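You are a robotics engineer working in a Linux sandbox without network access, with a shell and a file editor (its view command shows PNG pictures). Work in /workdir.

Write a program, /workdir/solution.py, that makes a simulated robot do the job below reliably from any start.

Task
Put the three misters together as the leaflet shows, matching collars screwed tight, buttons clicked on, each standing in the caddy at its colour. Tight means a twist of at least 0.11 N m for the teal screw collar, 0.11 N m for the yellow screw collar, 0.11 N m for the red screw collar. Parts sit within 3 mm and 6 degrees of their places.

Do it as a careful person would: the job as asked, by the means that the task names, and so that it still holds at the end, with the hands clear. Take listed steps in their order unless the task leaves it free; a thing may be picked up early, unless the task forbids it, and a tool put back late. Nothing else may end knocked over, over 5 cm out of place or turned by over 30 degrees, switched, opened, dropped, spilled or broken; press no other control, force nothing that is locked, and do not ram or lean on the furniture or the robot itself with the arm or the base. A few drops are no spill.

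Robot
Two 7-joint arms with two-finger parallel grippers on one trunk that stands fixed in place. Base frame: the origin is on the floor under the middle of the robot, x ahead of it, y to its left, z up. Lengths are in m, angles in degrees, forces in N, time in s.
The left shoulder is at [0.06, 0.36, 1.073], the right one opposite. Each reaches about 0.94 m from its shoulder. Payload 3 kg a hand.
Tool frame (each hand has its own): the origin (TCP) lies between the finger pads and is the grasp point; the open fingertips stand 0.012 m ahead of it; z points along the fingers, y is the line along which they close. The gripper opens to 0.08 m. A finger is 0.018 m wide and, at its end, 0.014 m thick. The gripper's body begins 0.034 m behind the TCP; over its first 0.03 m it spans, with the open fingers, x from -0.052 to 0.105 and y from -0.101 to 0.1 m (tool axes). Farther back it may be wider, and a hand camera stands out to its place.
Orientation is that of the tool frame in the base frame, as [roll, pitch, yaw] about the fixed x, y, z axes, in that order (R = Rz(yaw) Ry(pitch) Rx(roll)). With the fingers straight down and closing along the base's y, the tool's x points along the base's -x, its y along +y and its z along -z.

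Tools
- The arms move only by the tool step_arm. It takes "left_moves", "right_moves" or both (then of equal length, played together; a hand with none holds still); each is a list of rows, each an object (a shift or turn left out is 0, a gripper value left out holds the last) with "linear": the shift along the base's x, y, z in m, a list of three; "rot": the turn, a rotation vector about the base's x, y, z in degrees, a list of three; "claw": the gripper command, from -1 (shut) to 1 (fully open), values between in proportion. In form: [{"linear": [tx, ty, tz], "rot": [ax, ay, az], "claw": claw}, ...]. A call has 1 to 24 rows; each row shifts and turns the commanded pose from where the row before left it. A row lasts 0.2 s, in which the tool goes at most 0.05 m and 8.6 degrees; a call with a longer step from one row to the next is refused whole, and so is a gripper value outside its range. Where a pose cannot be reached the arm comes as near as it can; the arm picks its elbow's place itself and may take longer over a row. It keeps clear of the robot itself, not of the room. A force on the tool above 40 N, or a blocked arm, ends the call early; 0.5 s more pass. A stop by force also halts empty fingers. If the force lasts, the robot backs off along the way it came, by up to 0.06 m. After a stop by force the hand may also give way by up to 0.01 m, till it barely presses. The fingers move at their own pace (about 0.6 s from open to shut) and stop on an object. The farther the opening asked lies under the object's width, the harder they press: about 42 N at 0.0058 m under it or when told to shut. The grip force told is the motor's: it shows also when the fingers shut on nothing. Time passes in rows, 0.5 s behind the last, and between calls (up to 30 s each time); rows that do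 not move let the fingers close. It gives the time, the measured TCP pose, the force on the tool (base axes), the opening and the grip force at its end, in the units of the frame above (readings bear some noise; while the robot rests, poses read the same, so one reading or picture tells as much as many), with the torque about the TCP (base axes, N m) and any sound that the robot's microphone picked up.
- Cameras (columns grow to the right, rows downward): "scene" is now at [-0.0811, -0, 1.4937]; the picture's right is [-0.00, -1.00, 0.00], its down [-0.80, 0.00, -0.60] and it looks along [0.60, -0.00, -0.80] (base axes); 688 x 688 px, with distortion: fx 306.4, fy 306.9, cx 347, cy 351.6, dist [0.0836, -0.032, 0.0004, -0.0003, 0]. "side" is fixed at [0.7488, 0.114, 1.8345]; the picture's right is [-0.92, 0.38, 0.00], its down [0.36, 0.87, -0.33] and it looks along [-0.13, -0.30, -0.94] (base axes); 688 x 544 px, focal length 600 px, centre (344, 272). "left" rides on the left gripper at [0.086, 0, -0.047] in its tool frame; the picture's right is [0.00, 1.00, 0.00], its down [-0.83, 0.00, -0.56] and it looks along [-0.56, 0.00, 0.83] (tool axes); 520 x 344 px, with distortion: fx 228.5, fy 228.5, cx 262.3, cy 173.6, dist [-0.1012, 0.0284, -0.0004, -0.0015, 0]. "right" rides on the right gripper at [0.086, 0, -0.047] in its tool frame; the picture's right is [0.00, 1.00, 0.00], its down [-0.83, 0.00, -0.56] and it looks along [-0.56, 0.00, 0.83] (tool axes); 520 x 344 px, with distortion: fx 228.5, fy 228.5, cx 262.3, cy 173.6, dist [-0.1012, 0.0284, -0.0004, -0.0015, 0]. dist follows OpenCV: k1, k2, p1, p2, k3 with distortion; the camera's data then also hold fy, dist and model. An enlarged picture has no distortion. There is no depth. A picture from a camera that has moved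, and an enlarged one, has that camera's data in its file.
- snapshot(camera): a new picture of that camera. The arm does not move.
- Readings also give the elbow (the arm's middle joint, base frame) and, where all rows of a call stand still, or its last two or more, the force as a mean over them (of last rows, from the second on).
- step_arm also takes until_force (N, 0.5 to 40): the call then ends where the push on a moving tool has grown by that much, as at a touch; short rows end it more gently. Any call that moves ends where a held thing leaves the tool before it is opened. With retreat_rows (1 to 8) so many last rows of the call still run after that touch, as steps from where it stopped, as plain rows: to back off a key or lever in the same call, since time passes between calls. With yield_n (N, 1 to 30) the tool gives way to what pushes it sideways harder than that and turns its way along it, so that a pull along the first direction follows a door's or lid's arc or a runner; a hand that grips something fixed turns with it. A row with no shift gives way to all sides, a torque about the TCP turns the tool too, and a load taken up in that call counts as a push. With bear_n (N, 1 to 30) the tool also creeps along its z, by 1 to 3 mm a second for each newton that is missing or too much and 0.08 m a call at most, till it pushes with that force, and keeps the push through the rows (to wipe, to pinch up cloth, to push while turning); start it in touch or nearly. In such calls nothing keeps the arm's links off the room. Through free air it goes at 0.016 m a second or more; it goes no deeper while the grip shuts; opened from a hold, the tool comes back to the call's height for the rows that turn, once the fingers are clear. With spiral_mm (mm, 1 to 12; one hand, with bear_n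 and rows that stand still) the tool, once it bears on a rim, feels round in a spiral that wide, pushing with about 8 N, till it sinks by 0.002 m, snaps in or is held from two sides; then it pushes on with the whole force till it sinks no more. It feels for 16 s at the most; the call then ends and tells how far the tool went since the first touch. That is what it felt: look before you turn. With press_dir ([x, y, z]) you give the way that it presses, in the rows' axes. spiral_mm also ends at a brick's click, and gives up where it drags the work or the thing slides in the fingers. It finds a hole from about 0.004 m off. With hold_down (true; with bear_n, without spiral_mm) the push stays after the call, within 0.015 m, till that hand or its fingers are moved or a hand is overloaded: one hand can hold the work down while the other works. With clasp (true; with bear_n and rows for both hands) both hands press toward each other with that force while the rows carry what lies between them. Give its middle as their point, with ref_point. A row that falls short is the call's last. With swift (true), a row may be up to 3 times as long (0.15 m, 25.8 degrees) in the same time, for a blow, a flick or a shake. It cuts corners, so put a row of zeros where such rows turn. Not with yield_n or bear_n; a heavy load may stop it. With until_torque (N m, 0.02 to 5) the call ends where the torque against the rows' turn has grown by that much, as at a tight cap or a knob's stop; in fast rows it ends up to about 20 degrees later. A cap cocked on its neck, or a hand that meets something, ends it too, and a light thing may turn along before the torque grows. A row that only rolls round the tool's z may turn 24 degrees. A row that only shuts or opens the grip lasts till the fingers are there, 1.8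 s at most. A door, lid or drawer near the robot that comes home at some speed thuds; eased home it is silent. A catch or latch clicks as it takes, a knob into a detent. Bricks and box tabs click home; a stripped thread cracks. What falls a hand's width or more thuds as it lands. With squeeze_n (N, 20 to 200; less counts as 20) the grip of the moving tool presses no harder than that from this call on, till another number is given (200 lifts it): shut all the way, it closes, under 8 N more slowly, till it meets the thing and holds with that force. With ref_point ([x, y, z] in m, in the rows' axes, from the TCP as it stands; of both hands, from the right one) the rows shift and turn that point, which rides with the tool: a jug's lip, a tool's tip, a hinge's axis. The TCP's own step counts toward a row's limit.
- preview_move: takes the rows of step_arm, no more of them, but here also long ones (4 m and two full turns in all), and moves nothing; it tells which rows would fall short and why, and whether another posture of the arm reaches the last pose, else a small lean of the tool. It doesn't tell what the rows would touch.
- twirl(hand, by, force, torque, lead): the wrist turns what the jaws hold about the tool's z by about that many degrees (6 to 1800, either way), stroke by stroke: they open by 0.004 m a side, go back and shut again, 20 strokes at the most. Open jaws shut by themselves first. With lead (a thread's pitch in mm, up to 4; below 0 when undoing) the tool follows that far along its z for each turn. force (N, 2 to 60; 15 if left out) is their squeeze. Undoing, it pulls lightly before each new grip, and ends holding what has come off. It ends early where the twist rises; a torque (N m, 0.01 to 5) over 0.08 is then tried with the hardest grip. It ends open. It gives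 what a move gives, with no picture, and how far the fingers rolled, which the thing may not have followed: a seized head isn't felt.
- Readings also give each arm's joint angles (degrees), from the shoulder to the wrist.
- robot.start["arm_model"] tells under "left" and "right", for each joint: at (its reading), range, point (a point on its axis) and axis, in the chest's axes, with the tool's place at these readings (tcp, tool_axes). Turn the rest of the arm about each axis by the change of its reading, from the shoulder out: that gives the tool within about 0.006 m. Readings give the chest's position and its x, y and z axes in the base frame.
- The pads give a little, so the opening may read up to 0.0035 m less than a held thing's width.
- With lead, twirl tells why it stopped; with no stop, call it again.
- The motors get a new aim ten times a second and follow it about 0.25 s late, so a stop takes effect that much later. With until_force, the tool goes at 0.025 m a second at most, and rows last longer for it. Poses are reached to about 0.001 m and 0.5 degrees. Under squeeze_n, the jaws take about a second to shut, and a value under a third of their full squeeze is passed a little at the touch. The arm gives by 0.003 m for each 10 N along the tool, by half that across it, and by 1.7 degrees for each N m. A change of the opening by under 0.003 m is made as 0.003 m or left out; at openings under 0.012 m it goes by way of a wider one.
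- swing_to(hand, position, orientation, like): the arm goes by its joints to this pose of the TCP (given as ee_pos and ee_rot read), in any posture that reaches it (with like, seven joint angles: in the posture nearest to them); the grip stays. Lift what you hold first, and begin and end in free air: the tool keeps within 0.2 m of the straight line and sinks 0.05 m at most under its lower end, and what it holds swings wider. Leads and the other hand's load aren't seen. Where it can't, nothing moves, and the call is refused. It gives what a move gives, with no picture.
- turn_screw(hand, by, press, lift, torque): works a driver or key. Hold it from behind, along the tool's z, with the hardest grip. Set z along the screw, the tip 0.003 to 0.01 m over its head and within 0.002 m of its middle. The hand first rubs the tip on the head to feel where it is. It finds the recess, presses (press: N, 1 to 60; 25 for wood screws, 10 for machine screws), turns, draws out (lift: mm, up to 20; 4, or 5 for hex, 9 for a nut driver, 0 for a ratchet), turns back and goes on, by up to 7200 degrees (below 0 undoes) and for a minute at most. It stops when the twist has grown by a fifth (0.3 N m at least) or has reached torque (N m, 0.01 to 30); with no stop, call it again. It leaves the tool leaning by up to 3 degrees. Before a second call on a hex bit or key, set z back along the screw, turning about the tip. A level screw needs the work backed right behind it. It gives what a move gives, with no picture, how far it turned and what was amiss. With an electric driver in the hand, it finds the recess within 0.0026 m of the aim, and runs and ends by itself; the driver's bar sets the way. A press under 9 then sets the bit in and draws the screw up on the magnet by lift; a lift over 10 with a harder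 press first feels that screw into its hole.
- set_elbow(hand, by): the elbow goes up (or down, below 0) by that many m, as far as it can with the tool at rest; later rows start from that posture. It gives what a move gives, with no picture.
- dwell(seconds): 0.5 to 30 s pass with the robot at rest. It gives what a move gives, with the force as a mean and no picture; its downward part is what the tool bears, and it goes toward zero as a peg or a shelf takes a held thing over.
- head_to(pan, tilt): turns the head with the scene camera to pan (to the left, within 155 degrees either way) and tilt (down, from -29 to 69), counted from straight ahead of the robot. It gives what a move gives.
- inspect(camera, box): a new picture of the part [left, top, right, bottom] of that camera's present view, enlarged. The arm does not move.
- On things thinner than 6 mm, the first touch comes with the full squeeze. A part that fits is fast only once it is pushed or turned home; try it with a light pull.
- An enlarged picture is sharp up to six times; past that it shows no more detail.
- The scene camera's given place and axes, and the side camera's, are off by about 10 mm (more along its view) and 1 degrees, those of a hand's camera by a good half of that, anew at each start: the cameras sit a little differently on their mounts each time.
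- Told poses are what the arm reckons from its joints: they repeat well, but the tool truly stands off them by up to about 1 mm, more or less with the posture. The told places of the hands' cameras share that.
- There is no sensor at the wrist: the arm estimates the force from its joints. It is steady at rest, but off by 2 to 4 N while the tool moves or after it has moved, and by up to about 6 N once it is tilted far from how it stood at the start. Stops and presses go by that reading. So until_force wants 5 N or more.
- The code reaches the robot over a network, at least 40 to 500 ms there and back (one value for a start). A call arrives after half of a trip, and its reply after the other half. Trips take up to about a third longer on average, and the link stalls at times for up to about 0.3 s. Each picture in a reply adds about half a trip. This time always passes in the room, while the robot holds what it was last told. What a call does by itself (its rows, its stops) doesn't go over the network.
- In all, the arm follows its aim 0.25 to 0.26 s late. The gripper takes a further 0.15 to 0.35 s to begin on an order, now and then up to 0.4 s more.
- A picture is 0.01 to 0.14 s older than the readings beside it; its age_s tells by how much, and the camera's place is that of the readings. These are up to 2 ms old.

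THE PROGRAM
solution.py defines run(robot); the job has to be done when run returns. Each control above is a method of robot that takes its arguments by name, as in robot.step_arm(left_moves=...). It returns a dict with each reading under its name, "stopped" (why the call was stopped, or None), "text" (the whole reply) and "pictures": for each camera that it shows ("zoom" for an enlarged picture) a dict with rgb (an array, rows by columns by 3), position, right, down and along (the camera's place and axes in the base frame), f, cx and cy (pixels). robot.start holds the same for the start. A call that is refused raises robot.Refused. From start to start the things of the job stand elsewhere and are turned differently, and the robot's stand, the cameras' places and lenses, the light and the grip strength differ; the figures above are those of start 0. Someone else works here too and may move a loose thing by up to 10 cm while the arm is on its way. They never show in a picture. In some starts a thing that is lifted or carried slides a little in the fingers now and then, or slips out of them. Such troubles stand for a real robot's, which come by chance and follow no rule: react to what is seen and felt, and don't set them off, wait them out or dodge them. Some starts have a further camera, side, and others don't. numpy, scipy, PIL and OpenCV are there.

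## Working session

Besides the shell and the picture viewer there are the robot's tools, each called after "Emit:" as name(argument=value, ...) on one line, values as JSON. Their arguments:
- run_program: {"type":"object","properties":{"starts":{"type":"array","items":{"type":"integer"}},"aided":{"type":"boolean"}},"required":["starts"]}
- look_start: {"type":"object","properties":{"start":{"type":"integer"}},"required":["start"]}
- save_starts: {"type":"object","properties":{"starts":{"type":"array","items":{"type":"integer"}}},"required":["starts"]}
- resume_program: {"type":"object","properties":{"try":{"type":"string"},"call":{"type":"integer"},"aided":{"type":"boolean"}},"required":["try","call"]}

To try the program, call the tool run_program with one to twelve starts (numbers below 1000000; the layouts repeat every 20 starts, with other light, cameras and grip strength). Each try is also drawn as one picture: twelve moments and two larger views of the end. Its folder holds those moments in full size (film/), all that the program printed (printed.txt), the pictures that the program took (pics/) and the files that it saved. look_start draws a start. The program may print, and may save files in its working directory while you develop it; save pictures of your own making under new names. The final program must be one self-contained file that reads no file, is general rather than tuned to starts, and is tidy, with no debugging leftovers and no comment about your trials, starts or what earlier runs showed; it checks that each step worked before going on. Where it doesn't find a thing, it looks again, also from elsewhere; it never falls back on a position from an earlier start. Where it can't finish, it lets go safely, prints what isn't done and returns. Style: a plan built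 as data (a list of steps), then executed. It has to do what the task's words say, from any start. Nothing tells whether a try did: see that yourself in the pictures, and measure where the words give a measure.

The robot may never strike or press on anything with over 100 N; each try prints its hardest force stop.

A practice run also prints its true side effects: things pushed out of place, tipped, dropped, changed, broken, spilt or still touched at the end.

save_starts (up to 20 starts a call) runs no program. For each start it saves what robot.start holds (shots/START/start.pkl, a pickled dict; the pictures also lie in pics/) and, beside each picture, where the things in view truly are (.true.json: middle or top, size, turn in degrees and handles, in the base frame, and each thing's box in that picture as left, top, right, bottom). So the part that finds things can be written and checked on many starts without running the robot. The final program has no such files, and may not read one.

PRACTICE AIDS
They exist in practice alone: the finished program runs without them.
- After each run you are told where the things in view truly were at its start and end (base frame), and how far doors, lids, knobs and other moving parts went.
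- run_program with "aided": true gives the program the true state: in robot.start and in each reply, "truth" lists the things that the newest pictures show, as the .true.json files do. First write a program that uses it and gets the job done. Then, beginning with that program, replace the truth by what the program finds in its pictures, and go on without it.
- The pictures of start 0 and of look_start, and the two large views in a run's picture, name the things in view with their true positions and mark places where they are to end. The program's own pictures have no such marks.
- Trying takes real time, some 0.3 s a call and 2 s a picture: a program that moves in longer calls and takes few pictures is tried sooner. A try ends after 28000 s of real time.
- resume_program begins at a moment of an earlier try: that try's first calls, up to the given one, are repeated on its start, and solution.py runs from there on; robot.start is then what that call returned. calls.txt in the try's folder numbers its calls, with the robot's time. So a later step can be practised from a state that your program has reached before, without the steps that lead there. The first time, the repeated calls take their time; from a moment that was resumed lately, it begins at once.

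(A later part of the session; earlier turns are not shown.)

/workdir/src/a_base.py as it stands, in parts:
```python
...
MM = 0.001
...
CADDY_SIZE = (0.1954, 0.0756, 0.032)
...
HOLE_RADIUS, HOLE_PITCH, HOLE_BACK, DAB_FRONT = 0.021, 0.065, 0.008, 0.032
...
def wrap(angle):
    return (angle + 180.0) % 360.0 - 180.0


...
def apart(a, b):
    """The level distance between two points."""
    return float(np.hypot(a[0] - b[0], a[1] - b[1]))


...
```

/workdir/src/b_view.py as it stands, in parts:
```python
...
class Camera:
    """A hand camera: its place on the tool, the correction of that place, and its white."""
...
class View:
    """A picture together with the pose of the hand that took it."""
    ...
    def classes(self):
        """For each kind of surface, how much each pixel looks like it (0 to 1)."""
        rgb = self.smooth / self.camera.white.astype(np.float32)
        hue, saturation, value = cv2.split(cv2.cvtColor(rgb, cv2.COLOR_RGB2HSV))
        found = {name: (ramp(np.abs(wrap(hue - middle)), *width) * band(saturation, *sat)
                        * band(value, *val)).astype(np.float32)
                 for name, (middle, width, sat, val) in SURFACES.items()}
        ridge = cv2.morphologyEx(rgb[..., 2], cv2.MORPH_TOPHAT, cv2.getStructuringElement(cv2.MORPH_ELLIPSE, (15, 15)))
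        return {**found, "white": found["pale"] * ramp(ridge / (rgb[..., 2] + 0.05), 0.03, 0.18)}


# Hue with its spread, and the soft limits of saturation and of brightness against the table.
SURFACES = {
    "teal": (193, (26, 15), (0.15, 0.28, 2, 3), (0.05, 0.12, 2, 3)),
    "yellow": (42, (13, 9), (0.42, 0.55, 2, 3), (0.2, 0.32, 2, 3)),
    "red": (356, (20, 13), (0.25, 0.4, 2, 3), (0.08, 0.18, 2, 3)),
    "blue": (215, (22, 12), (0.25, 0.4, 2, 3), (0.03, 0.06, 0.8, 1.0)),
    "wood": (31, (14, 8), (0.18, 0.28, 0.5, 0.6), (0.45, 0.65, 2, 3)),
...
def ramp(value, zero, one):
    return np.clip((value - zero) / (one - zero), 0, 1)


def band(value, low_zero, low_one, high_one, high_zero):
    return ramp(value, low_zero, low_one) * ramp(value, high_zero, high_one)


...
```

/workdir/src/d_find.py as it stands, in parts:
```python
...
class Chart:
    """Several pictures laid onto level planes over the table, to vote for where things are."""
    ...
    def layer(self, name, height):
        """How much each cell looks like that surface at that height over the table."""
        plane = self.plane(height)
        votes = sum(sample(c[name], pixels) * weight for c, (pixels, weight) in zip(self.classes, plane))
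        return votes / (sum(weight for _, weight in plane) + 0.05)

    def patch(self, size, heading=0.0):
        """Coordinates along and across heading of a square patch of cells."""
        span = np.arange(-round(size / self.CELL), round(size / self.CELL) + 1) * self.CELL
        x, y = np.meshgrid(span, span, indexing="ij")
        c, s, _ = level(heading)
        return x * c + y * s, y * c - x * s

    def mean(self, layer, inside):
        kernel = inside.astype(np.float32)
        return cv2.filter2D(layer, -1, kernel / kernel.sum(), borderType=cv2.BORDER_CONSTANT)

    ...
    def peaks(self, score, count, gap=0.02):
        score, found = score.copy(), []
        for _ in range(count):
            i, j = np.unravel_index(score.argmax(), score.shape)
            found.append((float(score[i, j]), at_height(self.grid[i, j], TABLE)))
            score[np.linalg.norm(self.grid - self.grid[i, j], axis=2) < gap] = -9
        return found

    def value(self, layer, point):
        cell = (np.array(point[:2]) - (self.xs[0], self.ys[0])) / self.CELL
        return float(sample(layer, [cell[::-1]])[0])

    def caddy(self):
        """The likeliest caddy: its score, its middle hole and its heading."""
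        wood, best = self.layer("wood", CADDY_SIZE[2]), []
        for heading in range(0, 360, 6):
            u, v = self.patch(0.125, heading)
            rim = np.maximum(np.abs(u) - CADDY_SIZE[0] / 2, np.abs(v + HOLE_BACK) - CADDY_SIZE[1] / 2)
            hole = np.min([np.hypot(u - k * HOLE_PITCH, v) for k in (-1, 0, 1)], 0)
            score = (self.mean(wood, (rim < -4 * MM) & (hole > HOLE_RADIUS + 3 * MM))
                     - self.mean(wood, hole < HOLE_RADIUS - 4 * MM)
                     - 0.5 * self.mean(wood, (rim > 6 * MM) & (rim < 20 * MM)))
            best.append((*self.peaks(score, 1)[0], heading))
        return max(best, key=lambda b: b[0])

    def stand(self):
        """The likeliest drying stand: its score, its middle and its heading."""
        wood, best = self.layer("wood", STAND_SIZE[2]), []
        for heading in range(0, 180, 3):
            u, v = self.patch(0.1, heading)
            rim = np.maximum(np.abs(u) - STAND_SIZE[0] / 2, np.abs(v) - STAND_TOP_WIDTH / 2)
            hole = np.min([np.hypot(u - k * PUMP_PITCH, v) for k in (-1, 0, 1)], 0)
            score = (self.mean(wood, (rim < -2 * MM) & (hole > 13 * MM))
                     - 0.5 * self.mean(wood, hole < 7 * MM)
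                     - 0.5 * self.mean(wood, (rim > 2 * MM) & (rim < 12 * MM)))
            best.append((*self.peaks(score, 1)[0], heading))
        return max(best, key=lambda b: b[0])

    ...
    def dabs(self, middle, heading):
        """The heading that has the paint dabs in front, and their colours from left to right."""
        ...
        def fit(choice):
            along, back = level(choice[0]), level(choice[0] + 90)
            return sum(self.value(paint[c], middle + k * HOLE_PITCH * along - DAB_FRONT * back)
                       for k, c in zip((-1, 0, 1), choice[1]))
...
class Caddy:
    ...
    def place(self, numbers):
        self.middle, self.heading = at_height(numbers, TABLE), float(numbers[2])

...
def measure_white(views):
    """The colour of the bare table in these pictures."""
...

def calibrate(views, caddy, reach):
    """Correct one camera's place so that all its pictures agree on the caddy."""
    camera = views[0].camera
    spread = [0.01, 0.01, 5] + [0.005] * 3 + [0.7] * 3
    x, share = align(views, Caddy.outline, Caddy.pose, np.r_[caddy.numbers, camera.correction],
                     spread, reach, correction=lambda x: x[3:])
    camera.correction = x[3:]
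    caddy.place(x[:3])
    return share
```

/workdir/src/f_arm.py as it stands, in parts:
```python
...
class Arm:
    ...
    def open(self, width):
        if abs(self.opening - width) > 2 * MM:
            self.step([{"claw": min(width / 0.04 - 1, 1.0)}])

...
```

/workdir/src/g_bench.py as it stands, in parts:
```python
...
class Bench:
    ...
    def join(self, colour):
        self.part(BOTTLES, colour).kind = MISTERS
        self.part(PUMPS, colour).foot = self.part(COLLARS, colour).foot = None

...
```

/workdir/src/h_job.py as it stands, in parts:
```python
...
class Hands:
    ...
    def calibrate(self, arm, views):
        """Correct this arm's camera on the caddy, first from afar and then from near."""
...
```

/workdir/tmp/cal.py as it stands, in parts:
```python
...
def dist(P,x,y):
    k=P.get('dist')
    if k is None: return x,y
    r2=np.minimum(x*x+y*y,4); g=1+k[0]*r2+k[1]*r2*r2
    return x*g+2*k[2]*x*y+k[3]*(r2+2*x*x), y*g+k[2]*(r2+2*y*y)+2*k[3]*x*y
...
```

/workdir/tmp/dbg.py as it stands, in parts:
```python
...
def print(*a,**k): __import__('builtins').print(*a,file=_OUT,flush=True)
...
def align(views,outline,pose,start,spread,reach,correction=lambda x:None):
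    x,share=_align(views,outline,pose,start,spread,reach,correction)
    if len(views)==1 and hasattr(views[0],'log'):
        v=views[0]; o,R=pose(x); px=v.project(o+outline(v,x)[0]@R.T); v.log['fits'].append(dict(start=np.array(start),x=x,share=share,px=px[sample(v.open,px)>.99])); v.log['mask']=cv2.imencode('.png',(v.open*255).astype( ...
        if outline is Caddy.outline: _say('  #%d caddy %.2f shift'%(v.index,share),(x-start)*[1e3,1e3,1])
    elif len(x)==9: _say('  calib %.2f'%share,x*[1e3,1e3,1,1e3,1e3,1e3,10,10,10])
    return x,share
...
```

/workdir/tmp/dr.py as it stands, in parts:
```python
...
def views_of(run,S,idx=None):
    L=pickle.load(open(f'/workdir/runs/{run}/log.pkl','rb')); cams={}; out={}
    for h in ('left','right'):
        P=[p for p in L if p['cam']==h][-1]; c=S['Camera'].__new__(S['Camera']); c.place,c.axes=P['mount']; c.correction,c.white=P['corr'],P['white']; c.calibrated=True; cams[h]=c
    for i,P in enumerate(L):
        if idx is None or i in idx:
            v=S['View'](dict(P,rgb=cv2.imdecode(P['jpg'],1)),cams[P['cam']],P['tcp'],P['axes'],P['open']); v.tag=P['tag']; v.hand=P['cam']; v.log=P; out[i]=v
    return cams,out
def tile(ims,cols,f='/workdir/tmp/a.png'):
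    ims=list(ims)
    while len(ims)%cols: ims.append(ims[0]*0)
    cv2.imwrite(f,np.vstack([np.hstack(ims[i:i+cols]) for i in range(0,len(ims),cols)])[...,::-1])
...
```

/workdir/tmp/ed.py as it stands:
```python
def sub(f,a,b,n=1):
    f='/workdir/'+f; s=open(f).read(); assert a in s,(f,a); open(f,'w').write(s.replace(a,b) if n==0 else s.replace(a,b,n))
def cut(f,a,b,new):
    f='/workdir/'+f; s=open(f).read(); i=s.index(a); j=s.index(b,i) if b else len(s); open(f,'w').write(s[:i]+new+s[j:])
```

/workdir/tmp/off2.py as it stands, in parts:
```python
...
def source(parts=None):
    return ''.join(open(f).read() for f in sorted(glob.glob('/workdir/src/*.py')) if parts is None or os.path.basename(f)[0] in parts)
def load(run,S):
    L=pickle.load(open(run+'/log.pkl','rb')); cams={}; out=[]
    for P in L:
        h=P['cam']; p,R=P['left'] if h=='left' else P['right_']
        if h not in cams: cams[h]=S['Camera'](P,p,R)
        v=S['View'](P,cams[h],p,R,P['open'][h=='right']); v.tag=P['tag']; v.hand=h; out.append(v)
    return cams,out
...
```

Emit:
save_starts(starts=[220,221,222,223,224,225,226,227,228,229,230,231,232,233,234,235,236,237,238,239])

```text
shots/220: start.pkl, pics/000_scene.true.json, pics/000_right.true.json, pics/000_left.true.json, pics/000_side.true.json
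shots/221: start.pkl, pics/000_scene.true.json, pics/000_right.true.json, pics/000_left.true.json, pics/000_side.true.json
shots/222: start.pkl, pics/000_scene.true.json, pics/000_right.true.json, pics/000_left.true.json, pics/000_side.true.json
shots/223: start.pkl, pics/000_scene.true.json, pics/000_right.true.json, pics/000_left.true.json, pics/000_side.true.json
shots/224: start.pkl, pics/000_scene.true.json, pics/000_right.true.json, pics/000_left.true.json, pics/000_side.true.json
shots/225: start.pkl, pics/000_scene.true.json, pics/000_right.true.json, pics/000_left.true.json, pics/000_side.true.json
shots/226: start.pkl, pics/000_scene.true.json, pics/000_right.true.json, pics/000_left.true.json, pics/000_side.true.json
shots/227: start.pkl, pics/000_scene.true.json, pics/000_right.true.json, pics/000_left.true.json, pics/000_side.true.json
shots/228: start.pkl, pics/000_scene.true.json, pics/000_right.true.json, pics/000_left.true.json, pics/000_side.true.json
shots/229: start.pkl, pics/000_scene.true.json, pics/000_right.true.json, pics/000_left.true.json, pics/000_side.true.json
shots/230: start.pkl, pics/000_scene.true.json, pics/000_right.true.json, pics/000_left.true.json, pics/000_side.true.json
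shots/231: start.pkl, pics/000_scene.true.json, pics/000_right.true.json, pics/000_left.true.json, pics/000_side.true.json
shots/232: start.pkl, pics/000_scene.true.json, pics/000_right.true.json, pics/000_left.true.json, pics/000_side.true.json
shots/233: start.pkl, pics/000_scene.true.json, pics/000_right.true.json, pics/000_left.true.json, pics/000_side.true.json
shots/234: start.pkl, pics/000_scene.true.json, pics/000_right.true.json, pics/000_left.true.json, pics/000_side.true.json
shots/235: start.pkl, pics/000_scene.true.json, pics/000_right.true.json, pics/000_left.true.json, pics/000_side.true.json
shots/236: start.pkl, pics/000_scene.true.json, pics/000_right.true.json, pics/000_left.true.json, pics/000_side.true.json
shots/237: start.pkl, pics/000_scene.true.json, pics/000_right.true.json, pics/000_left.true.json, pics/000_side.true.json
shots/238: start.pkl, pics/000_scene.true.json, pics/000_right.true.json, pics/000_left.true.json, pics/000_side.true.json
shots/239: start.pkl, pics/000_scene.true.json, pics/000_right.true.json, pics/000_left.true.json, pics/000_side.true.json
```

Emit:
save_starts(starts=[240,241,242,243,244,245,246,247,248,249,250,251,252,253,254,255,256,257,258,259])

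```text
shots/240: start.pkl, pics/000_scene.true.json, pics/000_right.true.json, pics/000_left.true.json, pics/000_side.true.json
shots/241: start.pkl, pics/000_scene.true.json, pics/000_right.true.json, pics/000_left.true.json, pics/000_side.true.json
shots/242: start.pkl, pics/000_scene.true.json, pics/000_right.true.json, pics/000_left.true.json, pics/000_side.true.json
shots/243: start.pkl, pics/000_scene.true.json, pics/000_right.true.json, pics/000_left.true.json, pics/000_side.true.json
shots/244: start.pkl, pics/000_scene.true.json, pics/000_right.true.json, pics/000_left.true.json, pics/000_side.true.json
shots/245: start.pkl, pics/000_scene.true.json, pics/000_right.true.json, pics/000_left.true.json, pics/000_side.true.json
shots/246: start.pkl, pics/000_scene.true.json, pics/000_right.true.json, pics/000_left.true.json, pics/000_side.true.json
shots/247: start.pkl, pics/000_scene.true.json, pics/000_right.true.json, pics/000_left.true.json, pics/000_side.true.json
shots/248: start.pkl, pics/000_scene.true.json, pics/000_right.true.json, pics/000_left.true.json, pics/000_side.true.json
shots/249: start.pkl, pics/000_scene.true.json, pics/000_right.true.json, pics/000_left.true.json, pics/000_side.true.json
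shots/250: start.pkl, pics/000_scene.true.json, pics/000_right.true.json, pics/000_left.true.json, pics/000_side.true.json
shots/251: start.pkl, pics/000_scene.true.json, pics/000_right.true.json, pics/000_left.true.json, pics/000_side.true.json
shots/252: start.pkl, pics/000_scene.true.json, pics/000_right.true.json, pics/000_left.true.json, pics/000_side.true.json
shots/253: start.pkl, pics/000_scene.true.json, pics/000_right.true.json, pics/000_left.true.json, pics/000_side.true.json
shots/254: start.pkl, pics/000_scene.true.json, pics/000_right.true.json, pics/000_left.true.json, pics/000_side.true.json
shots/255: start.pkl, pics/000_scene.true.json, pics/000_right.true.json, pics/000_left.true.json, pics/000_side.true.json
shots/256: start.pkl, pics/000_scene.true.json, pics/000_right.true.json, pics/000_left.true.json, pics/000_side.true.json
shots/257: start.pkl, pics/000_scene.true.json, pics/000_right.true.json, pics/000_left.true.json, pics/000_side.true.json
shots/258: start.pkl, pics/000_scene.true.json, pics/000_right.true.json, pics/000_left.true.json, pics/000_side.true.json
shots/259: start.pkl, pics/000_scene.true.json, pics/000_right.true.json, pics/000_left.true.json, pics/000_side.true.json
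```

```bash
cd /workdir && cat tmp/off2.py | head -40; cat > tmp/e1.py <<'E'
import pickle,numpy as np,cv2,glob
np.set_printoptions(precision=2,suppress=True,linewidth=200)
R=[]
for s in list(range(20))+list(range(200,260)):
    st=pickle.load(open(f'shots/{s}/start.pkl','rb'))
    for h in ('right','left'):
        im=st['pictures'][h]['rgb'].reshape(-1,3).astype(float)
        g=im[np.ptp(im,axis=1)<.3*im.max(1)]; w=np.median(g[g.mean(1)>.75*np.percentile(g.mean(1),85)],0)
        R.append((w.mean(),s,h,w,(im.max(1)>=253).mean()))
R.sort(key=lambda r:r[0])
for r in R[:12]+R[-30:]: print(r[1:])
print(np.percentile([r[0] for r in R],[0,5,25,50,75,95,100]))
print('cast',np.percentile([r[3][0]/r[3][2] for r in R],[0,5,25,50,75,95,100]),np.percentile([2*r[3][1]/(r[3][2]+r[3][0]) for r in R],[0,5,25,50,75,95,100]))
for f in sorted(glob.glob('runs/0[23]*/log.pkl')):
    try: L=pickle.load(open(f,'rb'))
    except Exception as e: continue
    try: print(f,[[p for p in L if p['cam']==h][-1]['white'] for h in ('right','left')])
    except Exception: pass
E
python tmp/e1.py
```

```text
import pickle,glob,sys,os,numpy as np,cv2,time
np.set_printoptions(precision=2,suppress=True,linewidth=200)
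def source(parts=None):
    return ''.join(open(f).read() for f in sorted(glob.glob('/workdir/src/*.py')) if parts is None or os.path.basename(f)[0] in parts)
def load(run,S):
    L=pickle.load(open(run+'/log.pkl','rb')); cams={}; out=[]
    for P in L:
        h=P['cam']; p,R=P['left'] if h=='left' else P['right_']
        if h not in cams: cams[h]=S['Camera'](P,p,R)
        v=S['View'](P,cams[h],p,R,P['open'][h=='right']); v.tag=P['tag']; v.hand=h; out.append(v)
    return cams,out
def survey(s,S):
    d=glob.glob(f'/workdir/runs/01[67]_start{s}')[0]
    T={}
    for t in pickle.load(open(d+'/truth.pkl','rb')): T.setdefault(t['name'],[]).append(t)
    return *load(d,S),T
(241, 'right', array([134., 130., 128.]), np.float64(0.0))
(6, 'right', array([138., 136., 124.]), np.float64(0.00023479427549194992))
(241, 'left', array([139., 135., 127.]), np.float64(0.00012857781753130592))
(201, 'left', array([140., 142., 131.]), np.float64(0.0))
(207, 'left', array([137., 142., 136.]), np.float64(0.0))
(228, 'right', array([146., 141., 131.]), np.float64(0.0))
(227, 'right', array([145., 141., 133.]), np.float64(0.0))
(219, 'left', array([146., 145., 132.]), np.float64(5.590339892665474e-06))
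(256, 'right', array([143., 144., 139.]), np.float64(0.0009615384615384616))
(243, 'left', array([152., 147., 132.]), np.float64(5.590339892665474e-06))
(203, 'left', array([149., 149., 134.]), np.float64(0.0))
(10, 'left', array([145., 147., 144.]), np.float64(0.0))
(17, 'left', array([193., 205., 203.]), np.float64(0.036337209302325583))
(7, 'left', array([207., 204., 191.]), np.float64(0.0009000447227191413))
(251, 'right', array([207., 202., 194.]), np.float64(0.007636404293381038))
(220, 'left', array([205., 206., 193.]), np.float64(0.013567754919499105))
(253, 'left', array([208., 209., 187.]), np.float64(0.0))
(5, 'left', array([217., 205., 187.]), np.float64(0.05276721824686941))
(2, 'left', array([197., 206., 207.]), np.float64(0.033072450805008945))
(235, 'right', array([216., 210., 185.]), np.float64(0.0))
(216, 'right', array([212., 207., 194.]), np.float64(0.004181574239713774))
(223, 'left', array([215., 211., 187.]), np.float64(0.059816636851520576))
(221, 'right', array([212., 207., 195.]), np.float64(0.0018000894454382826))
(255, 'left', array([215., 205., 194.]), np.float64(0.0715339892665474))
(248, 'left', array([198., 210., 220.]), np.float64(0.0790809481216458))
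(226, 'right', array([222., 212., 195.]), np.float64(0.03116614490161002))
(240, 'right', array([225., 214., 192.]), np.float64(0.08787455277280859))
(9, 'left', array([212., 216., 205.]), np.float64(0.05781529516994633))
(248, 'right', array([208., 215., 226.]), np.float64(0.07293716457960644))
(244, 'right', array([239., 220., 195.]), np.float64(0.08291033094812164))
(229, 'left', array([230., 231., 205.]), np.float64(0.022959525939177102))
(217, 'right', array([226., 228., 216.]), np.float64(0.10313059033989266))
(240, 'left', array([237., 232., 206.]), np.float64(0.014462209302325581))
(19, 'right', array([228., 230., 218.]), np.float64(0.07321109123434705))
(206, 'right', array([241., 229., 206.]), np.float64(0.10002236135957066))
(216, 'left', array([247., 228., 204.]), np.float64(0.15769789803220036))
(229, 'right', array([247., 237., 209.]), np.float64(0.13649932915921287))
(244, 'left', array([254., 237., 208.]), np.float64(0.2313953488372093))
(235, 'left', array([252., 245., 219.]), np.float64(0.2009391771019678))
(253, 'right', array([253., 248., 218.]), np.float64(0.12715787119856886))
(236, 'right', array([252., 249., 241.]), np.float64(0.14262075134168156))
(209, 'right', array([254., 254., 238.]), np.float64(0.19294499105545618))
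[130.67 141.95 160.   173.67 193.75 225.33 248.67]
cast [0.9  0.95 1.03 1.08 1.13 1.21 1.31] [0.99 1.   1.01 1.03 1.04 1.06 1.09]
runs/020_start21/log.pkl [array([186.4 , 203.69, 214.84], dtype=float32), array([201.23, 209.93, 212.31], dtype=float32)]
runs/020_start23/log.pkl [array([182.1 , 189.61, 193.58], dtype=float32), array([158.36, 168.78, 174.08], dtype=float32)]
runs/020_start24/log.pkl [array([224.1 , 216.71, 201.5 ], dtype=float32), array([175.98, 179.78, 161.35], dtype=float32)]
runs/020_start26/log.pkl [array([189.09, 201.54, 208.07], dtype=float32), array([183.67, 182.06, 179.17], dtype=float32)]
runs/020_start28/log.pkl [array([167.96, 167.02, 155.75], dtype=float32), array([167.46, 172.74, 159.96], dtype=float32)]
runs/020_start31/log.pkl [array([230.27, 219.39, 200.49], dtype=float32), array([205.95, 198.2 , 176.35], dtype=float32)]
runs/020_start33/log.pkl [array([248.08, 239.75, 219.6 ], dtype=float32), array([244.28, 239.05, 216.34], dtype=float32)]
runs/020_start34/log.pkl [array([205.28, 201.43, 177.28], dtype=float32), array([155.8 , 156.04, 140.44], dtype=float32)]
runs/020_start35/log.pkl [array([197.89, 197.01, 184.17], dtype=float32), array([223.72, 218.67, 196.28], dtype=float32)]
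runs/020_start36/log.pkl [array([216.39, 211.98, 197.88], dtype=float32), array([213.97, 217.68, 209.18], dtype=float32)]
runs/020_start39/log.pkl [array([164.78, 169.66, 167.57], dtype=float32), array([161.17, 158.68, 146.45], dtype=float32)]
runs/025_start40/log.pkl [array([165.56, 173.26, 170.96], dtype=float32), array([163.97, 165.84, 156.04], dtype=float32)]
runs/025_start41/log.pkl [array([192.4 , 195.4 , 186.08], dtype=float32), array([170.5 , 171.66, 163.57], dtype=float32)]
runs/025_start42/log.pkl [array([175.26, 169.63, 157.4 ], dtype=float32), array([165.88, 165.61, 154.6 ], dtype=float32)]
runs/025_start45/log.pkl [array([253.42, 248.71, 228.98], dtype=float32), array([199.82, 191.01, 171.44], dtype=float32)]
runs/025_start47/log.pkl [array([177.47, 183.37, 172.48], dtype=float32), array([152.25, 150.15, 135.26], dtype=float32)]
runs/025_start49/log.pkl [array([183.93, 183.44, 178.71], dtype=float32), array([154.18, 152.38, 142.57], dtype=float32)]
runs/026_start50/log.pkl [array([190.31, 194.9 , 184.65], dtype=float32), array([177.08, 177.77, 165.09], dtype=float32)]
runs/026_start51/log.pkl [array([187.92, 191.96, 174.22], dtype=float32), array([192.49, 191.16, 172.17], dtype=float32)]
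runs/026_start52/log.pkl [array([172.63, 180.34, 173.05], dtype=float32), array([159.57, 168.81, 162.37], dtype=float32)]
runs/026_start53/log.pkl [array([200.17, 203.03, 197.77], dtype=float32), array([182.6 , 188.09, 179.18], dtype=float32)]
runs/030_start61/log.pkl [array([218.1 , 213.83, 205.9 ], dtype=float32), array([161.37, 167.15, 163.94], dtype=float32)]
runs/030_start63/log.pkl [array([175.65, 180.51, 170.62], dtype=float32), array([156.03, 149.7 , 133.29], dtype=float32)]
runs/030_start65/log.pkl [array([224.63, 220.7 , 211.46], dtype=float32), array([217.7 , 210.88, 192.68], dtype=float32)]
runs/030_start67/log.pkl [array([254.38, 252.72, 236.43], dtype=float32), array([193.01, 192.86, 180.88], dtype=float32)]
runs/030_start68/log.pkl [array([194.51, 192.9 , 179.67], dtype=float32), array([165.85, 163.47, 150.45], dtype=float32)]
runs/030_start69/log.pkl [array([189.72, 193.5 , 190.54], dtype=float32), array([182.69, 186.21, 176.41], dtype=float32)]
runs/030_start70/log.pkl [array([208.59, 214.65, 204.54], dtype=float32), array([232.59, 229.03, 208.9 ], dtype=float32)]
runs/030_start72/log.pkl [array([222.48, 219.14, 204.35], dtype=float32), array([191.21, 188.48, 174.35], dtype=float32)]
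runs/030_start76/log.pkl [array([177.93, 172.55, 158.18], dtype=float32), array([202.86, 199.28, 182.38], dtype=float32)]
runs/030_start77/log.pkl [array([160.43, 157.14, 144.59], dtype=float32), array([160.51, 156.4 , 140.16], dtype=float32)]
runs/030_start78/log.pkl [array([211.42, 199.59, 174.  ], dtype=float32), array([189.09, 180.85, 159.76], dtype=float32)]
```

```bash
cd /workdir && cat > tmp/e2.py <<'E'
from dr import *
ims=[pickle.load(open(f'shots/{s}/start.pkl','rb'))['pictures'][h]['rgb'] for s,h in ((209,'right'),(236,'right'),(253,'right'),(235,'left'),(244,'left'),(241,'right'))]
tile(ims,3)
E
python tmp/e2.py
```

```text
(no output)
```

View /workdir/tmp/a.png

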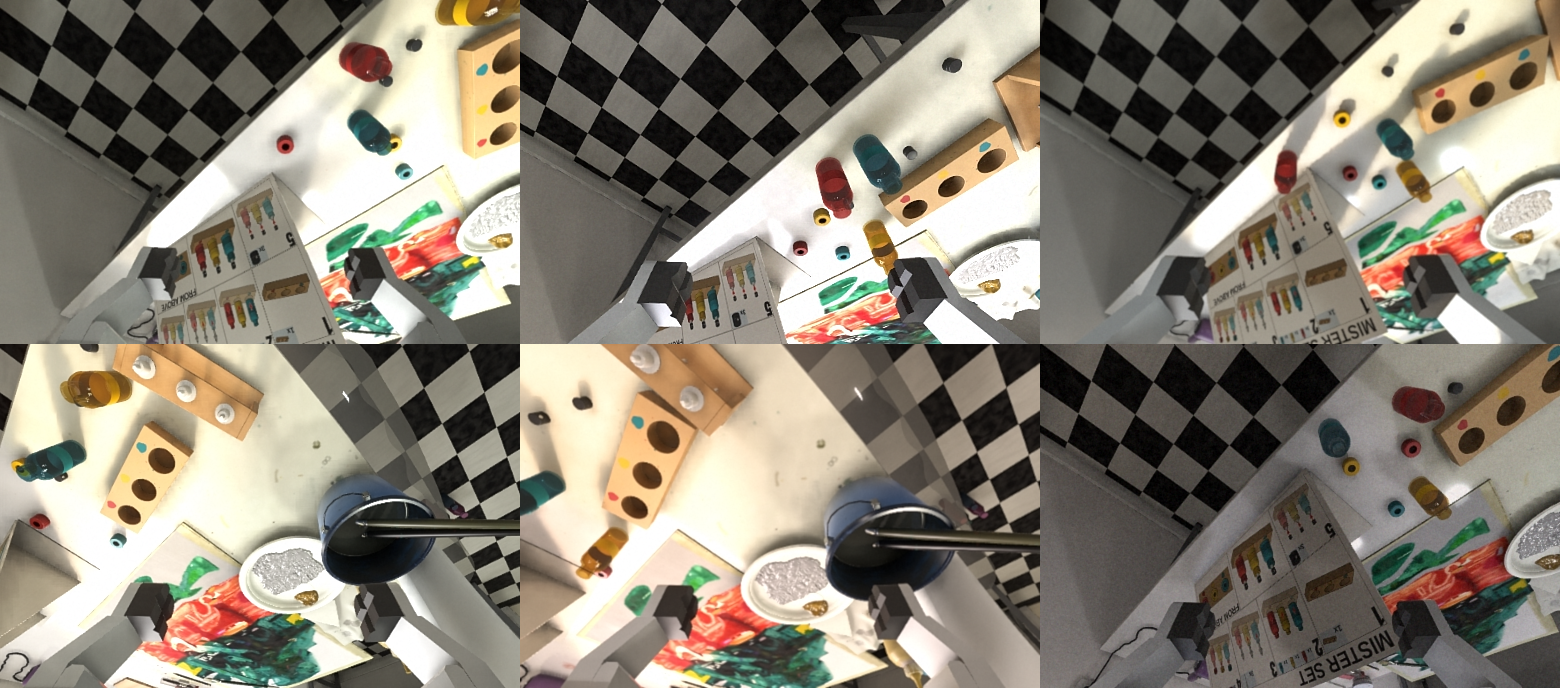

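```bash
cd /workdir && cat > tmp/e3.py <<'E'
from dr import *
exec(source())
def fresh(run):
    L=pickle.load(open(f'{run}/log.pkl','rb')); P=L[0]
    c=Camera.__new__(Camera); c.place,c.axes=P['mount']; c.correction=np.zeros(6); c.white=None
    L=list(itertools.takewhile(lambda p:p['tag']=='sweep' and p['cam']=='right',L))[:8]
    V=[View(dict(P,rgb=cv2.imdecode(P['jpg'],1)),c,P['tcp'],P['axes'],P['open']) for P in L]
    c.white=measure_white(V); T={t['name']:t for p in L for t in p['truth'] or []}
    return V,T
if __name__=='__main__':
  for run in sorted(glob.glob(sys.argv[1])):
    try: V,T=fresh(run)
    except Exception as e: print(run,'skip'); continue
    if len(V)<8 or not T: continue
    ch=Chart(V); t=[t for n,t in T.items() if 'caddy' in n][0]; st=[t for n,t in T.items() if 'stand' in n][0]
    op=ch.peaks; got=[]
    def pk(score,n,gap=.02): got.append(score); return op(score,n,gap)
    ch.peaks=pk
    s,m,h=ch.caddy(); S=np.max(got,0); d=np.linalg.norm(ch.grid[...,:2]-m[:2],axis=2); s2=S[d>.03].max(); got.clear()
    cad=Caddy(m,*ch.dabs(m,h)); share=calibrate(V,cad,.018); ch=Chart(V); op=ch.peaks; ch.peaks=pk
    a,ma,ha=ch.stand(); S=np.max(got,0); d=np.linalg.norm(ch.grid[...,:2]-ma[:2],axis=2); a2=S[d>.03].max()
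    print(run[5:],'caddy %.2f / %.2f'%(s,s2),'d %.0f -> %.0f dh %.0f'%(apart(m,t['centre'])*1e3,apart(cad.middle,t['centre'])*1e3,wrap(cad.heading-t['yaw'])),[c[0] for c in cad.colours],'share %.2f'%share,'stand %.2f / %.2f d %.0f'%(a,a2,apart(ma,st['centre'])*1e3),V[0].camera.white.astype(int),flush=True)
E
(python tmp/e3.py 'runs/030*' > tmp/e3a.txt &  python tmp/e3.py 'runs/02[056]*' > tmp/e3b.txt; wait); cat tmp/e3a.txt tmp/e3b.txt
```

```text
030_start61 caddy 0.60 / 0.45 d 13 -> 7 dh -0 ['t', 'y', 'r'] share 0.98 stand 0.68 / 0.49 d 2 [218 213 205]
030_start62 caddy 0.25 / 0.17 d 5 -> 9 dh -0 ['t', 'y', 'r'] share 0.98 stand 0.80 / 0.56 d 2 [206 204 200]
030_start63 caddy 0.72 / 0.53 d 8 -> 8 dh -0 ['t', 'y', 'r'] share 0.99 stand 0.79 / 0.57 d 2 [175 180 170]
030_start65 caddy 0.71 / 0.51 d 10 -> 7 dh 0 ['t', 'y', 'r'] share 0.98 stand 0.74 / 0.56 d 1 [224 220 211]
030_start67 caddy 0.31 / 0.28 d 6 -> 9 dh 0 ['t', 'y', 'r'] share 0.98 stand 0.78 / 0.57 d 3 [254 252 238]
030_start68 caddy 0.71 / 0.46 d 9 -> 8 dh -0 ['t', 'y', 'r'] share 0.97 stand 0.77 / 0.57 d 1 [194 192 179]
030_start69 caddy 0.64 / 0.42 d 12 -> 7 dh 0 ['t', 'y', 'r'] share 0.99 stand 0.78 / 0.57 d 2 [189 193 190]
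030_start70 caddy 0.75 / 0.50 d 9 -> 8 dh -0 ['t', 'y', 'r'] share 0.98 stand 0.72 / 0.53 d 4 [208 214 204]
030_start72 caddy 0.80 / 0.58 d 6 -> 9 dh -0 ['t', 'y', 'r'] share 0.99 stand 0.82 / 0.59 d 3 [222 219 204]
030_start76 caddy 0.76 / 0.52 d 12 -> 8 dh 0 ['t', 'y', 'r'] share 0.98 stand 0.80 / 0.58 d 2 [178 172 158]
030_start77 caddy 0.72 / 0.48 d 7 -> 9 dh -0 ['t', 'y', 'r'] share 0.97 stand 0.79 / 0.57 d 2 [160 157 144]
030_start78 caddy 0.60 / 0.46 d 4 -> 8 dh -0 ['t', 'y', 'r'] share 0.98 stand 0.77 / 0.57 d 2 [211 199 174]
runs/020_start20 skip
020_start21 caddy 0.41 / 0.31 d 11 -> 7 dh 0 ['t', 'y', 'r'] share 0.97 stand 0.72 / 0.52 d 2 [186 203 214]
020_start23 caddy 0.69 / 0.51 d 11 -> 8 dh -0 ['t', 'y', 'r'] share 0.99 stand 0.82 / 0.60 d 2 [181 189 193]
020_start24 caddy 0.71 / 0.48 d 7 -> 8 dh -0 ['t', 'y', 'r'] share 0.97 stand 0.73 / 0.52 d 3 [224 216 201]
020_start26 caddy 0.66 / 0.46 d 11 -> 8 dh 0 ['t', 'y', 'r'] share 0.98 stand 0.76 / 0.56 d 4 [189 201 208]
020_start28 caddy 0.70 / 0.45 d 15 -> 8 dh -0 ['t', 'y', 'r'] share 0.98 stand 0.76 / 0.54 d 1 [168 167 155]
020_start31 caddy 0.67 / 0.48 d 11 -> 7 dh 0 ['t', 'y', 'r'] share 0.96 stand 0.78 / 0.55 d 2 [230 219 200]
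020_start33 caddy 0.44 / 0.36 d 14 -> 7 dh -0 ['t', 'y', 'r'] share 0.99 stand 0.73 / 0.56 d 2 [247 239 219]
020_start34 caddy 0.71 / 0.55 d 5 -> 9 dh 0 ['t', 'y', 'r'] share 0.98 stand 0.76 / 0.55 d 2 [205 201 177]
020_start35 caddy 0.75 / 0.47 d 10 -> 8 dh -0 ['t', 'y', 'r'] share 0.98 stand 0.75 / 0.55 d 3 [198 197 184]
020_start36 caddy 0.76 / 0.52 d 7 -> 8 dh 0 ['t', 'y', 'r'] share 0.98 stand 0.78 / 0.56 d 2 [216 212 198]
020_start39 caddy 0.77 / 0.56 d 10 -> 8 dh 0 ['t', 'y', 'r'] share 0.99 stand 0.78 / 0.57 d 2 [164 169 167]
025_start40 caddy 0.76 / 0.53 d 9 -> 7 dh 0 ['t', 'y', 'r'] share 0.98 stand 0.76 / 0.55 d 3 [165 173 170]
025_start41 caddy 0.71 / 0.49 d 8 -> 7 dh 0 ['t', 'y', 'r'] share 0.98 stand 0.72 / 0.53 d 2 [192 195 185]
025_start42 caddy 0.81 / 0.52 d 7 -> 8 dh -0 ['t', 'y', 'r'] share 0.99 stand 0.79 / 0.56 d 2 [175 169 157]
025_start45 caddy 0.42 / 0.30 d 4 -> 8 dh 0 ['t', 'y', 'r'] share 0.97 stand 0.72 / 0.52 d 1 [253 248 228]
025_start47 caddy 0.71 / 0.51 d 3 -> 9 dh 0 ['t', 'y', 'r'] share 0.99 stand 0.79 / 0.57 d 3 [177 183 172]
025_start49 caddy 0.68 / 0.45 d 12 -> 8 dh 0 ['t', 'y', 'r'] share 0.98 stand 0.79 / 0.58 d 2 [183 183 178]
026_start50 caddy 0.67 / 0.48 d 3 -> 7 dh -0 ['t', 'y', 'r'] share 0.98 stand 0.78 / 0.56 d 4 [190 194 184]
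026_start51 caddy 0.74 / 0.52 d 8 -> 8 dh 0 ['t', 'y', 'r'] share 0.96 stand 0.77 / 0.54 d 2 [188 192 174]
026_start52 caddy 0.64 / 0.50 d 13 -> 9 dh -0 ['t', 'y', 'r'] share 0.97 stand 0.82 / 0.58 d 3 [172 180 173]
026_start53 caddy 0.79 / 0.60 d 8 -> 8 dh -0 ['t', 'y', 'r'] share 1.00 stand 0.78 / 0.57 d 2 [200 203 197]
```

```bash
cd /workdir && cat > tmp/e4.py <<'E'
from dr import *
S={}; exec(source(),S); globals().update(S)
def surveys(run):
    cams,V=views_of(run,S); V=list(V.values()); out=[]; cur=[]
    for v in V:
        full=v.tag=='sweep' and v.dist.any()
        if full and cur and cur[-1].hand=='left' and v.hand=='right': out.append(cur); cur=[]
        if full: cur.append(v)
    return out+[cur]
if __name__=='__main__':
  for run in sys.argv[1:]:
    for V in surveys(run):
        T={t['name']:t for v in V for t in v.log['truth'] or []}
        ch=Chart(V); t=[t for n,t in T.items() if 'caddy' in n][0]; st=[t for n,t in T.items() if 'stand' in n][0]
        op=ch.peaks; got=[]
        def pk(score,n,gap=.02): got.append(score); return op(score,n,gap)
        ch.peaks=pk
        s,m,h=ch.caddy(); A=np.max(got,0); d=np.linalg.norm(ch.grid[...,:2]-m[:2],axis=2); s2=A[d>.03].max(); got.clear()
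        a,ma,ha=ch.stand(); A=np.max(got,0); d=np.linalg.norm(ch.grid[...,:2]-ma[:2],axis=2); a2=A[d>.03].max()
        print(run,len(V),'t %d'%V[0].log['t'],'caddy %.2f / %.2f'%(s,s2),'d %.0f'%(apart(m,t['centre'])*1e3),'stand %.2f / %.2f d %.0f'%(a,a2,apart(ma,st['centre'])*1e3),flush=True)
E
(python tmp/e4.py 030_start6{1,3,5,7,8,9} > tmp/e3a.txt &  python tmp/e4.py 030_start7{0,2,6,7,8} 025_start45 020_start33 > tmp/e3b.txt; wait); cat tmp/e3a.txt tmp/e3b.txt
```

```text
030_start61 13 t 6 caddy 0.80 / 0.54 d 7 stand 0.73 / 0.52 d 2
030_start61 13 t 386 caddy 0.69 / 0.49 d 7 stand 0.57 / 0.41 d 1
030_start63 13 t 6 caddy 0.82 / 0.58 d 7 stand 0.79 / 0.57 d 2
030_start63 13 t 501 caddy 0.59 / 0.41 d 6 stand 0.52 / 0.38 d 2
030_start63 13 t 595 caddy 0.60 / 0.42 d 6 stand 0.51 / 0.37 d 2
030_start65 13 t 6 caddy 0.78 / 0.53 d 8 stand 0.77 / 0.57 d 1
030_start65 13 t 410 caddy 0.49 / 0.35 d 4 stand 0.49 / 0.36 d 2
030_start65 13 t 1327 caddy 0.45 / 0.34 d 8 stand 0.50 / 0.37 d 2
030_start65 13 t 1478 caddy 0.42 / 0.31 d 6 stand 0.51 / 0.37 d 2
030_start65 13 t 1642 caddy 0.45 / 0.33 d 6 stand 0.50 / 0.36 d 2
030_start65 13 t 1853 caddy 0.46 / 0.33 d 6 stand 0.50 / 0.36 d 2
030_start65 13 t 2056 caddy 0.44 / 0.32 d 6 stand 0.51 / 0.36 d 2
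030_start65 13 t 2269 caddy 0.41 / 0.31 d 6 stand 0.51 / 0.37 d 1
030_start67 21 t 6 caddy 0.49 / 0.36 d 8 stand 0.79 / 0.57 d 3
030_start67 13 t 451 caddy 0.59 / 0.41 d 8 stand 0.56 / 0.41 d 1
030_start68 13 t 5 caddy 0.84 / 0.54 d 7 stand 0.79 / 0.56 d 1
030_start68 13 t 371 caddy 0.62 / 0.39 d 6 stand 0.59 / 0.42 d 1
030_start68 13 t 695 caddy 0.61 / 0.39 d 5 stand 0.56 / 0.41 d 1
030_start69 13 t 6 caddy 0.82 / 0.52 d 7 stand 0.78 / 0.55 d 2
030_start69 13 t 340 caddy 0.65 / 0.43 d 5 stand 0.53 / 0.37 d 2
030_start70 13 t 5 caddy 0.82 / 0.53 d 9 stand 0.75 / 0.52 d 2
030_start70 13 t 391 caddy 0.48 / 0.33 d 8 stand 0.60 / 0.41 d 2
030_start70 13 t 1133 caddy 0.45 / 0.33 d 8 stand 0.61 / 0.42 d 2
030_start72 13 t 6 caddy 0.83 / 0.58 d 11 stand 0.78 / 0.57 d 3
030_start72 13 t 354 caddy 0.46 / 0.36 d 6 stand 0.48 / 0.36 d 3
030_start76 13 t 5 caddy 0.81 / 0.53 d 11 stand 0.77 / 0.56 d 2
030_start76 13 t 330 caddy 0.46 / 0.36 d 7 stand 0.50 / 0.37 d 2
030_start77 13 t 6 caddy 0.82 / 0.53 d 9 stand 0.80 / 0.58 d 1
030_start77 13 t 377 caddy 0.63 / 0.40 d 7 stand 0.53 / 0.38 d 2
030_start77 13 t 660 caddy 0.61 / 0.39 d 7 stand 0.54 / 0.39 d 2
030_start77 13 t 815 caddy 0.61 / 0.39 d 9 stand 0.52 / 0.38 d 1
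030_start77 13 t 957 caddy 0.63 / 0.40 d 7 stand 0.52 / 0.38 d 2
030_start78 13 t 5 caddy 0.80 / 0.57 d 9 stand 0.76 / 0.54 d 2
030_start78 13 t 339 caddy 0.43 / 0.37 d 8 stand 0.52 / 0.37 d 3
030_start78 12 t 999 caddy 0.40 / 0.36 d 6 stand 0.54 / 0.38 d 3
025_start45 13 t 5 caddy 0.62 / 0.41 d 8 stand 0.76 / 0.55 d 2
025_start45 13 t 358 caddy 0.61 / 0.40 d 8 stand 0.67 / 0.53 d 2
020_start33 13 t 5 caddy 0.75 / 0.53 d 9 stand 0.76 / 0.54 d 2
020_start33 13 t 442 caddy 0.50 / 0.39 d 7 stand 0.53 / 0.39 d 2
```

```bash
cd /workdir && cat tmp/ed.py && cp -r src tmp/src_030 && cat > tmp/p1.py <<'E'
from ed import *
sub('b_view','''        found = {name: (ramp(np.abs(wrap(hue - middle)), *width) * band(saturation, *sat)
                        * band(value, *val)).astype(np.float32)
                 for name, (middle, width, sat, val) in SURFACES.items()}
''','''        burnt = ramp(self.smooth[..., 0], 238, 252) * ramp(saturation, 0.1, 0.2)
        found = {}
        for name, (middle, width, sat, val) in SURFACES.items():
            off = wrap(hue - middle)
            off -= np.clip(off, 0, BURNT_HUE * burnt)
            found[name] = (ramp(np.abs(off), *width) * band(saturation + BURNT_SATURATION * burnt, *sat)
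                           * band(value, *val)).astype(np.float32)
''')
sub('b_view','''# Hue with its spread,''','''# Where the red of a warm colour is overexposed, its hue reads too high and its saturation too low.
BURNT_HUE, BURNT_SATURATION = 18, 0.06

# Hue with its spread,''')
cut('d_find','    def caddy(self):','    def stand(self):','''    def caddies(self):
        """The likeliest places of the caddy."""
        wood, headings, scores = self.layer("wood", CADDY_SIZE[2]), range(0, 360, 6), []
        for heading in headings:
            u, v = self.patch(0.125, heading)
            rim = np.maximum(np.abs(u) - CADDY_SIZE[0] / 2, np.abs(v + HOLE_BACK) - CADDY_SIZE[1] / 2)
            hole = np.min([np.hypot(u - k * HOLE_PITCH, v) for k in (-1, 0, 1)], 0)
            scores.append(self.mean(wood, (rim < -4 * MM) & (hole > HOLE_RADIUS + 3 * MM))
                          - self.mean(wood, hole < HOLE_RADIUS - 4 * MM)
                          - 0.5 * self.mean(wood, (rim > 6 * MM) & (rim < 20 * MM)))
        return [Caddy(middle, *self.dabs(middle, headings[np.argmax([self.value(s, middle) for s in scores])]))
                for _, middle in self.peaks(np.max(scores, 0), 4, 0.03)]

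''')
cut('d_find','def calibrate(views, caddy, reach):',None,'''def calibrate(views, guesses, reach):
    """Correct one camera's place so that all its pictures agree on the caddy.

    Returns the best of these guesses at the caddy, and the share of its outline that agrees.
    """
    camera = views[0].camera
    spread = [0.01, 0.01, 5] + [0.005] * 3 + [0.7] * 3
    fits = [(caddy, *align(views, Caddy.outline, Caddy.pose, np.r_[caddy.numbers, camera.correction],
                           spread, reach, correction=lambda x: x[3:])) for caddy in guesses]
    caddy, x, share = max(fits, key=lambda fit: fit[2])
    camera.correction = x[3:]
    caddy.place(x[:3])
    return caddy, share
''')
E
python tmp/p1.py; tail -20 src/d_find.py
cat > tmp/e5.py <<'E'
from e3 import *
from e4 import surveys
import e4
for run in sys.argv[1:]:
    V,T=fresh('runs/'+run); t=[t for n,t in T.items() if 'caddy' in n][0]; ch=Chart(V); t0=time.time()
    op=ch.peaks
    def pk(score,n,gap=.02):
        r=op(score,n,gap); print(run,[round(s,2) for s,_ in r],end=' '); return r
    ch.peaks=pk
    G=ch.caddies(); o=[]
    for g in G:
        V[0].camera.correction=np.zeros(6); c,s=calibrate(V,[g],.018); o.append('%.2f d%.0f h%.0f %s'%(s,apart(c.middle,t['centre'])*1e3,wrap(c.heading-t['yaw']),''.join(k[0] for k in c.colours)))
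    print(o,'%.0fs'%(time.time()-t0),flush=True)
    for V in surveys(run)[1:3]:
        o=[]
        for g in e4.Chart(V).caddies():
            x,s=e4.align(V,e4.Caddy.outline,e4.Caddy.pose,g.numbers,(.01,.01,5),.008);o.append('%.2f d%.0f h%.1f %s'%(s,apart(x,t['centre'])*1e3,wrap(x[2]-t['yaw']),''.join(k[0] for k in g.colours)))
        print('     later',o,flush=True)
E
(python tmp/e5.py 030_start6{1,2,5,7} 020_start21 > tmp/e3a.txt &  python tmp/e5.py 030_start7{2,6,8} 025_start45 020_start33 > tmp/e3b.txt; wait); cat tmp/e3a.txt tmp/e3b.txt
```

```text
def sub(f,a,b,n=1):
    f='/workdir/'+f; s=open(f).read(); assert a in s,(f,a); open(f,'w').write(s.replace(a,b) if n==0 else s.replace(a,b,n))
def cut(f,a,b,new):
    f='/workdir/'+f; s=open(f).read(); i=s.index(a); j=s.index(b,i) if b else len(s); open(f,'w').write(s[:i]+new+s[j:])
    """The colour of the bare table in these pictures."""
    grid = np.stack(np.meshgrid(*(np.arange(*span, 0.01) for span in AREA), [TABLE]), -1)[:, :, 0]
    found = []
    for view in views:
        pixels = view.project(grid)
        found.append(sample(view.smooth, pixels)[sample(view.open, pixels) > 0.9])
    rgb = np.vstack(found)
    rgb = rgb[np.ptp(rgb, axis=1) < 0.3 * rgb.max(1)]
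    return np.median(rgb[rgb.mean(1) > 0.75 * np.percentile(rgb.mean(1), 85)], 0)


def calibrate(views, caddy, reach):
    """Correct one camera's place so that all its pictures agree on the caddy."""
    camera = views[0].camera
    spread = [0.01, 0.01, 5] + [0.005] * 3 + [0.7] * 3
    x, share = align(views, Caddy.outline, Caddy.pose, np.r_[caddy.numbers, camera.correction],
                     spread, reach, correction=lambda x: x[3:])
    camera.correction = x[3:]
    caddy.place(x[:3])
    return shareTraceback (most recent call last):
  File "/workdir/tmp/p1.py", line 2, in <module>
    sub('b_view','''        found = {name: (ramp(np.abs(wrap(hue - middle)), *width) * band(saturation, *sat)
    ~~~^^^^^^^^^^^^^^^^^^^^^^^^^^^^^^^^^^^^^^^^^^^^^^^^^^^^^^^^^^^^^^^^^^^^^^^^^^^^^^^^^^^^^^^^^^^^^^^^^^^^^^
                            * band(value, *val)).astype(np.float32)
                            ^^^^^^^^^^^^^^^^^^^^^^^^^^^^^^^^^^^^^^^
    ...<7 lines>...
                               * band(value, *val)).astype(np.float32)
                               ^^^^^^^^^^^^^^^^^^^^^^^^^^^^^^^^^^^^^^^
    ''')
    ^^^^
  File "/workdir/tmp/ed.py", line 2, in sub
    f='/workdir/'+f; s=open(f).read(); assert a in s,(f,a); open(f,'w').write(s.replace(a,b) if n==0 else s.replace(a,b,n))
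                       ~~~~^^^
FileNotFoundError: [Errno 2] No such file or directory: '/workdir/b_view'
Traceback (most recent call last):
  File "/workdir/tmp/e5.py", line 10, in <module>
    G=ch.caddies(); o=[]
      ^^^^^^^^^^
AttributeError: 'Chart' object has no attribute 'caddies'
Traceback (most recent call last):
  File "/workdir/tmp/e5.py", line 10, in <module>
    G=ch.caddies(); o=[]
      ^^^^^^^^^^
AttributeError: 'Chart' object has no attribute 'caddies'
```

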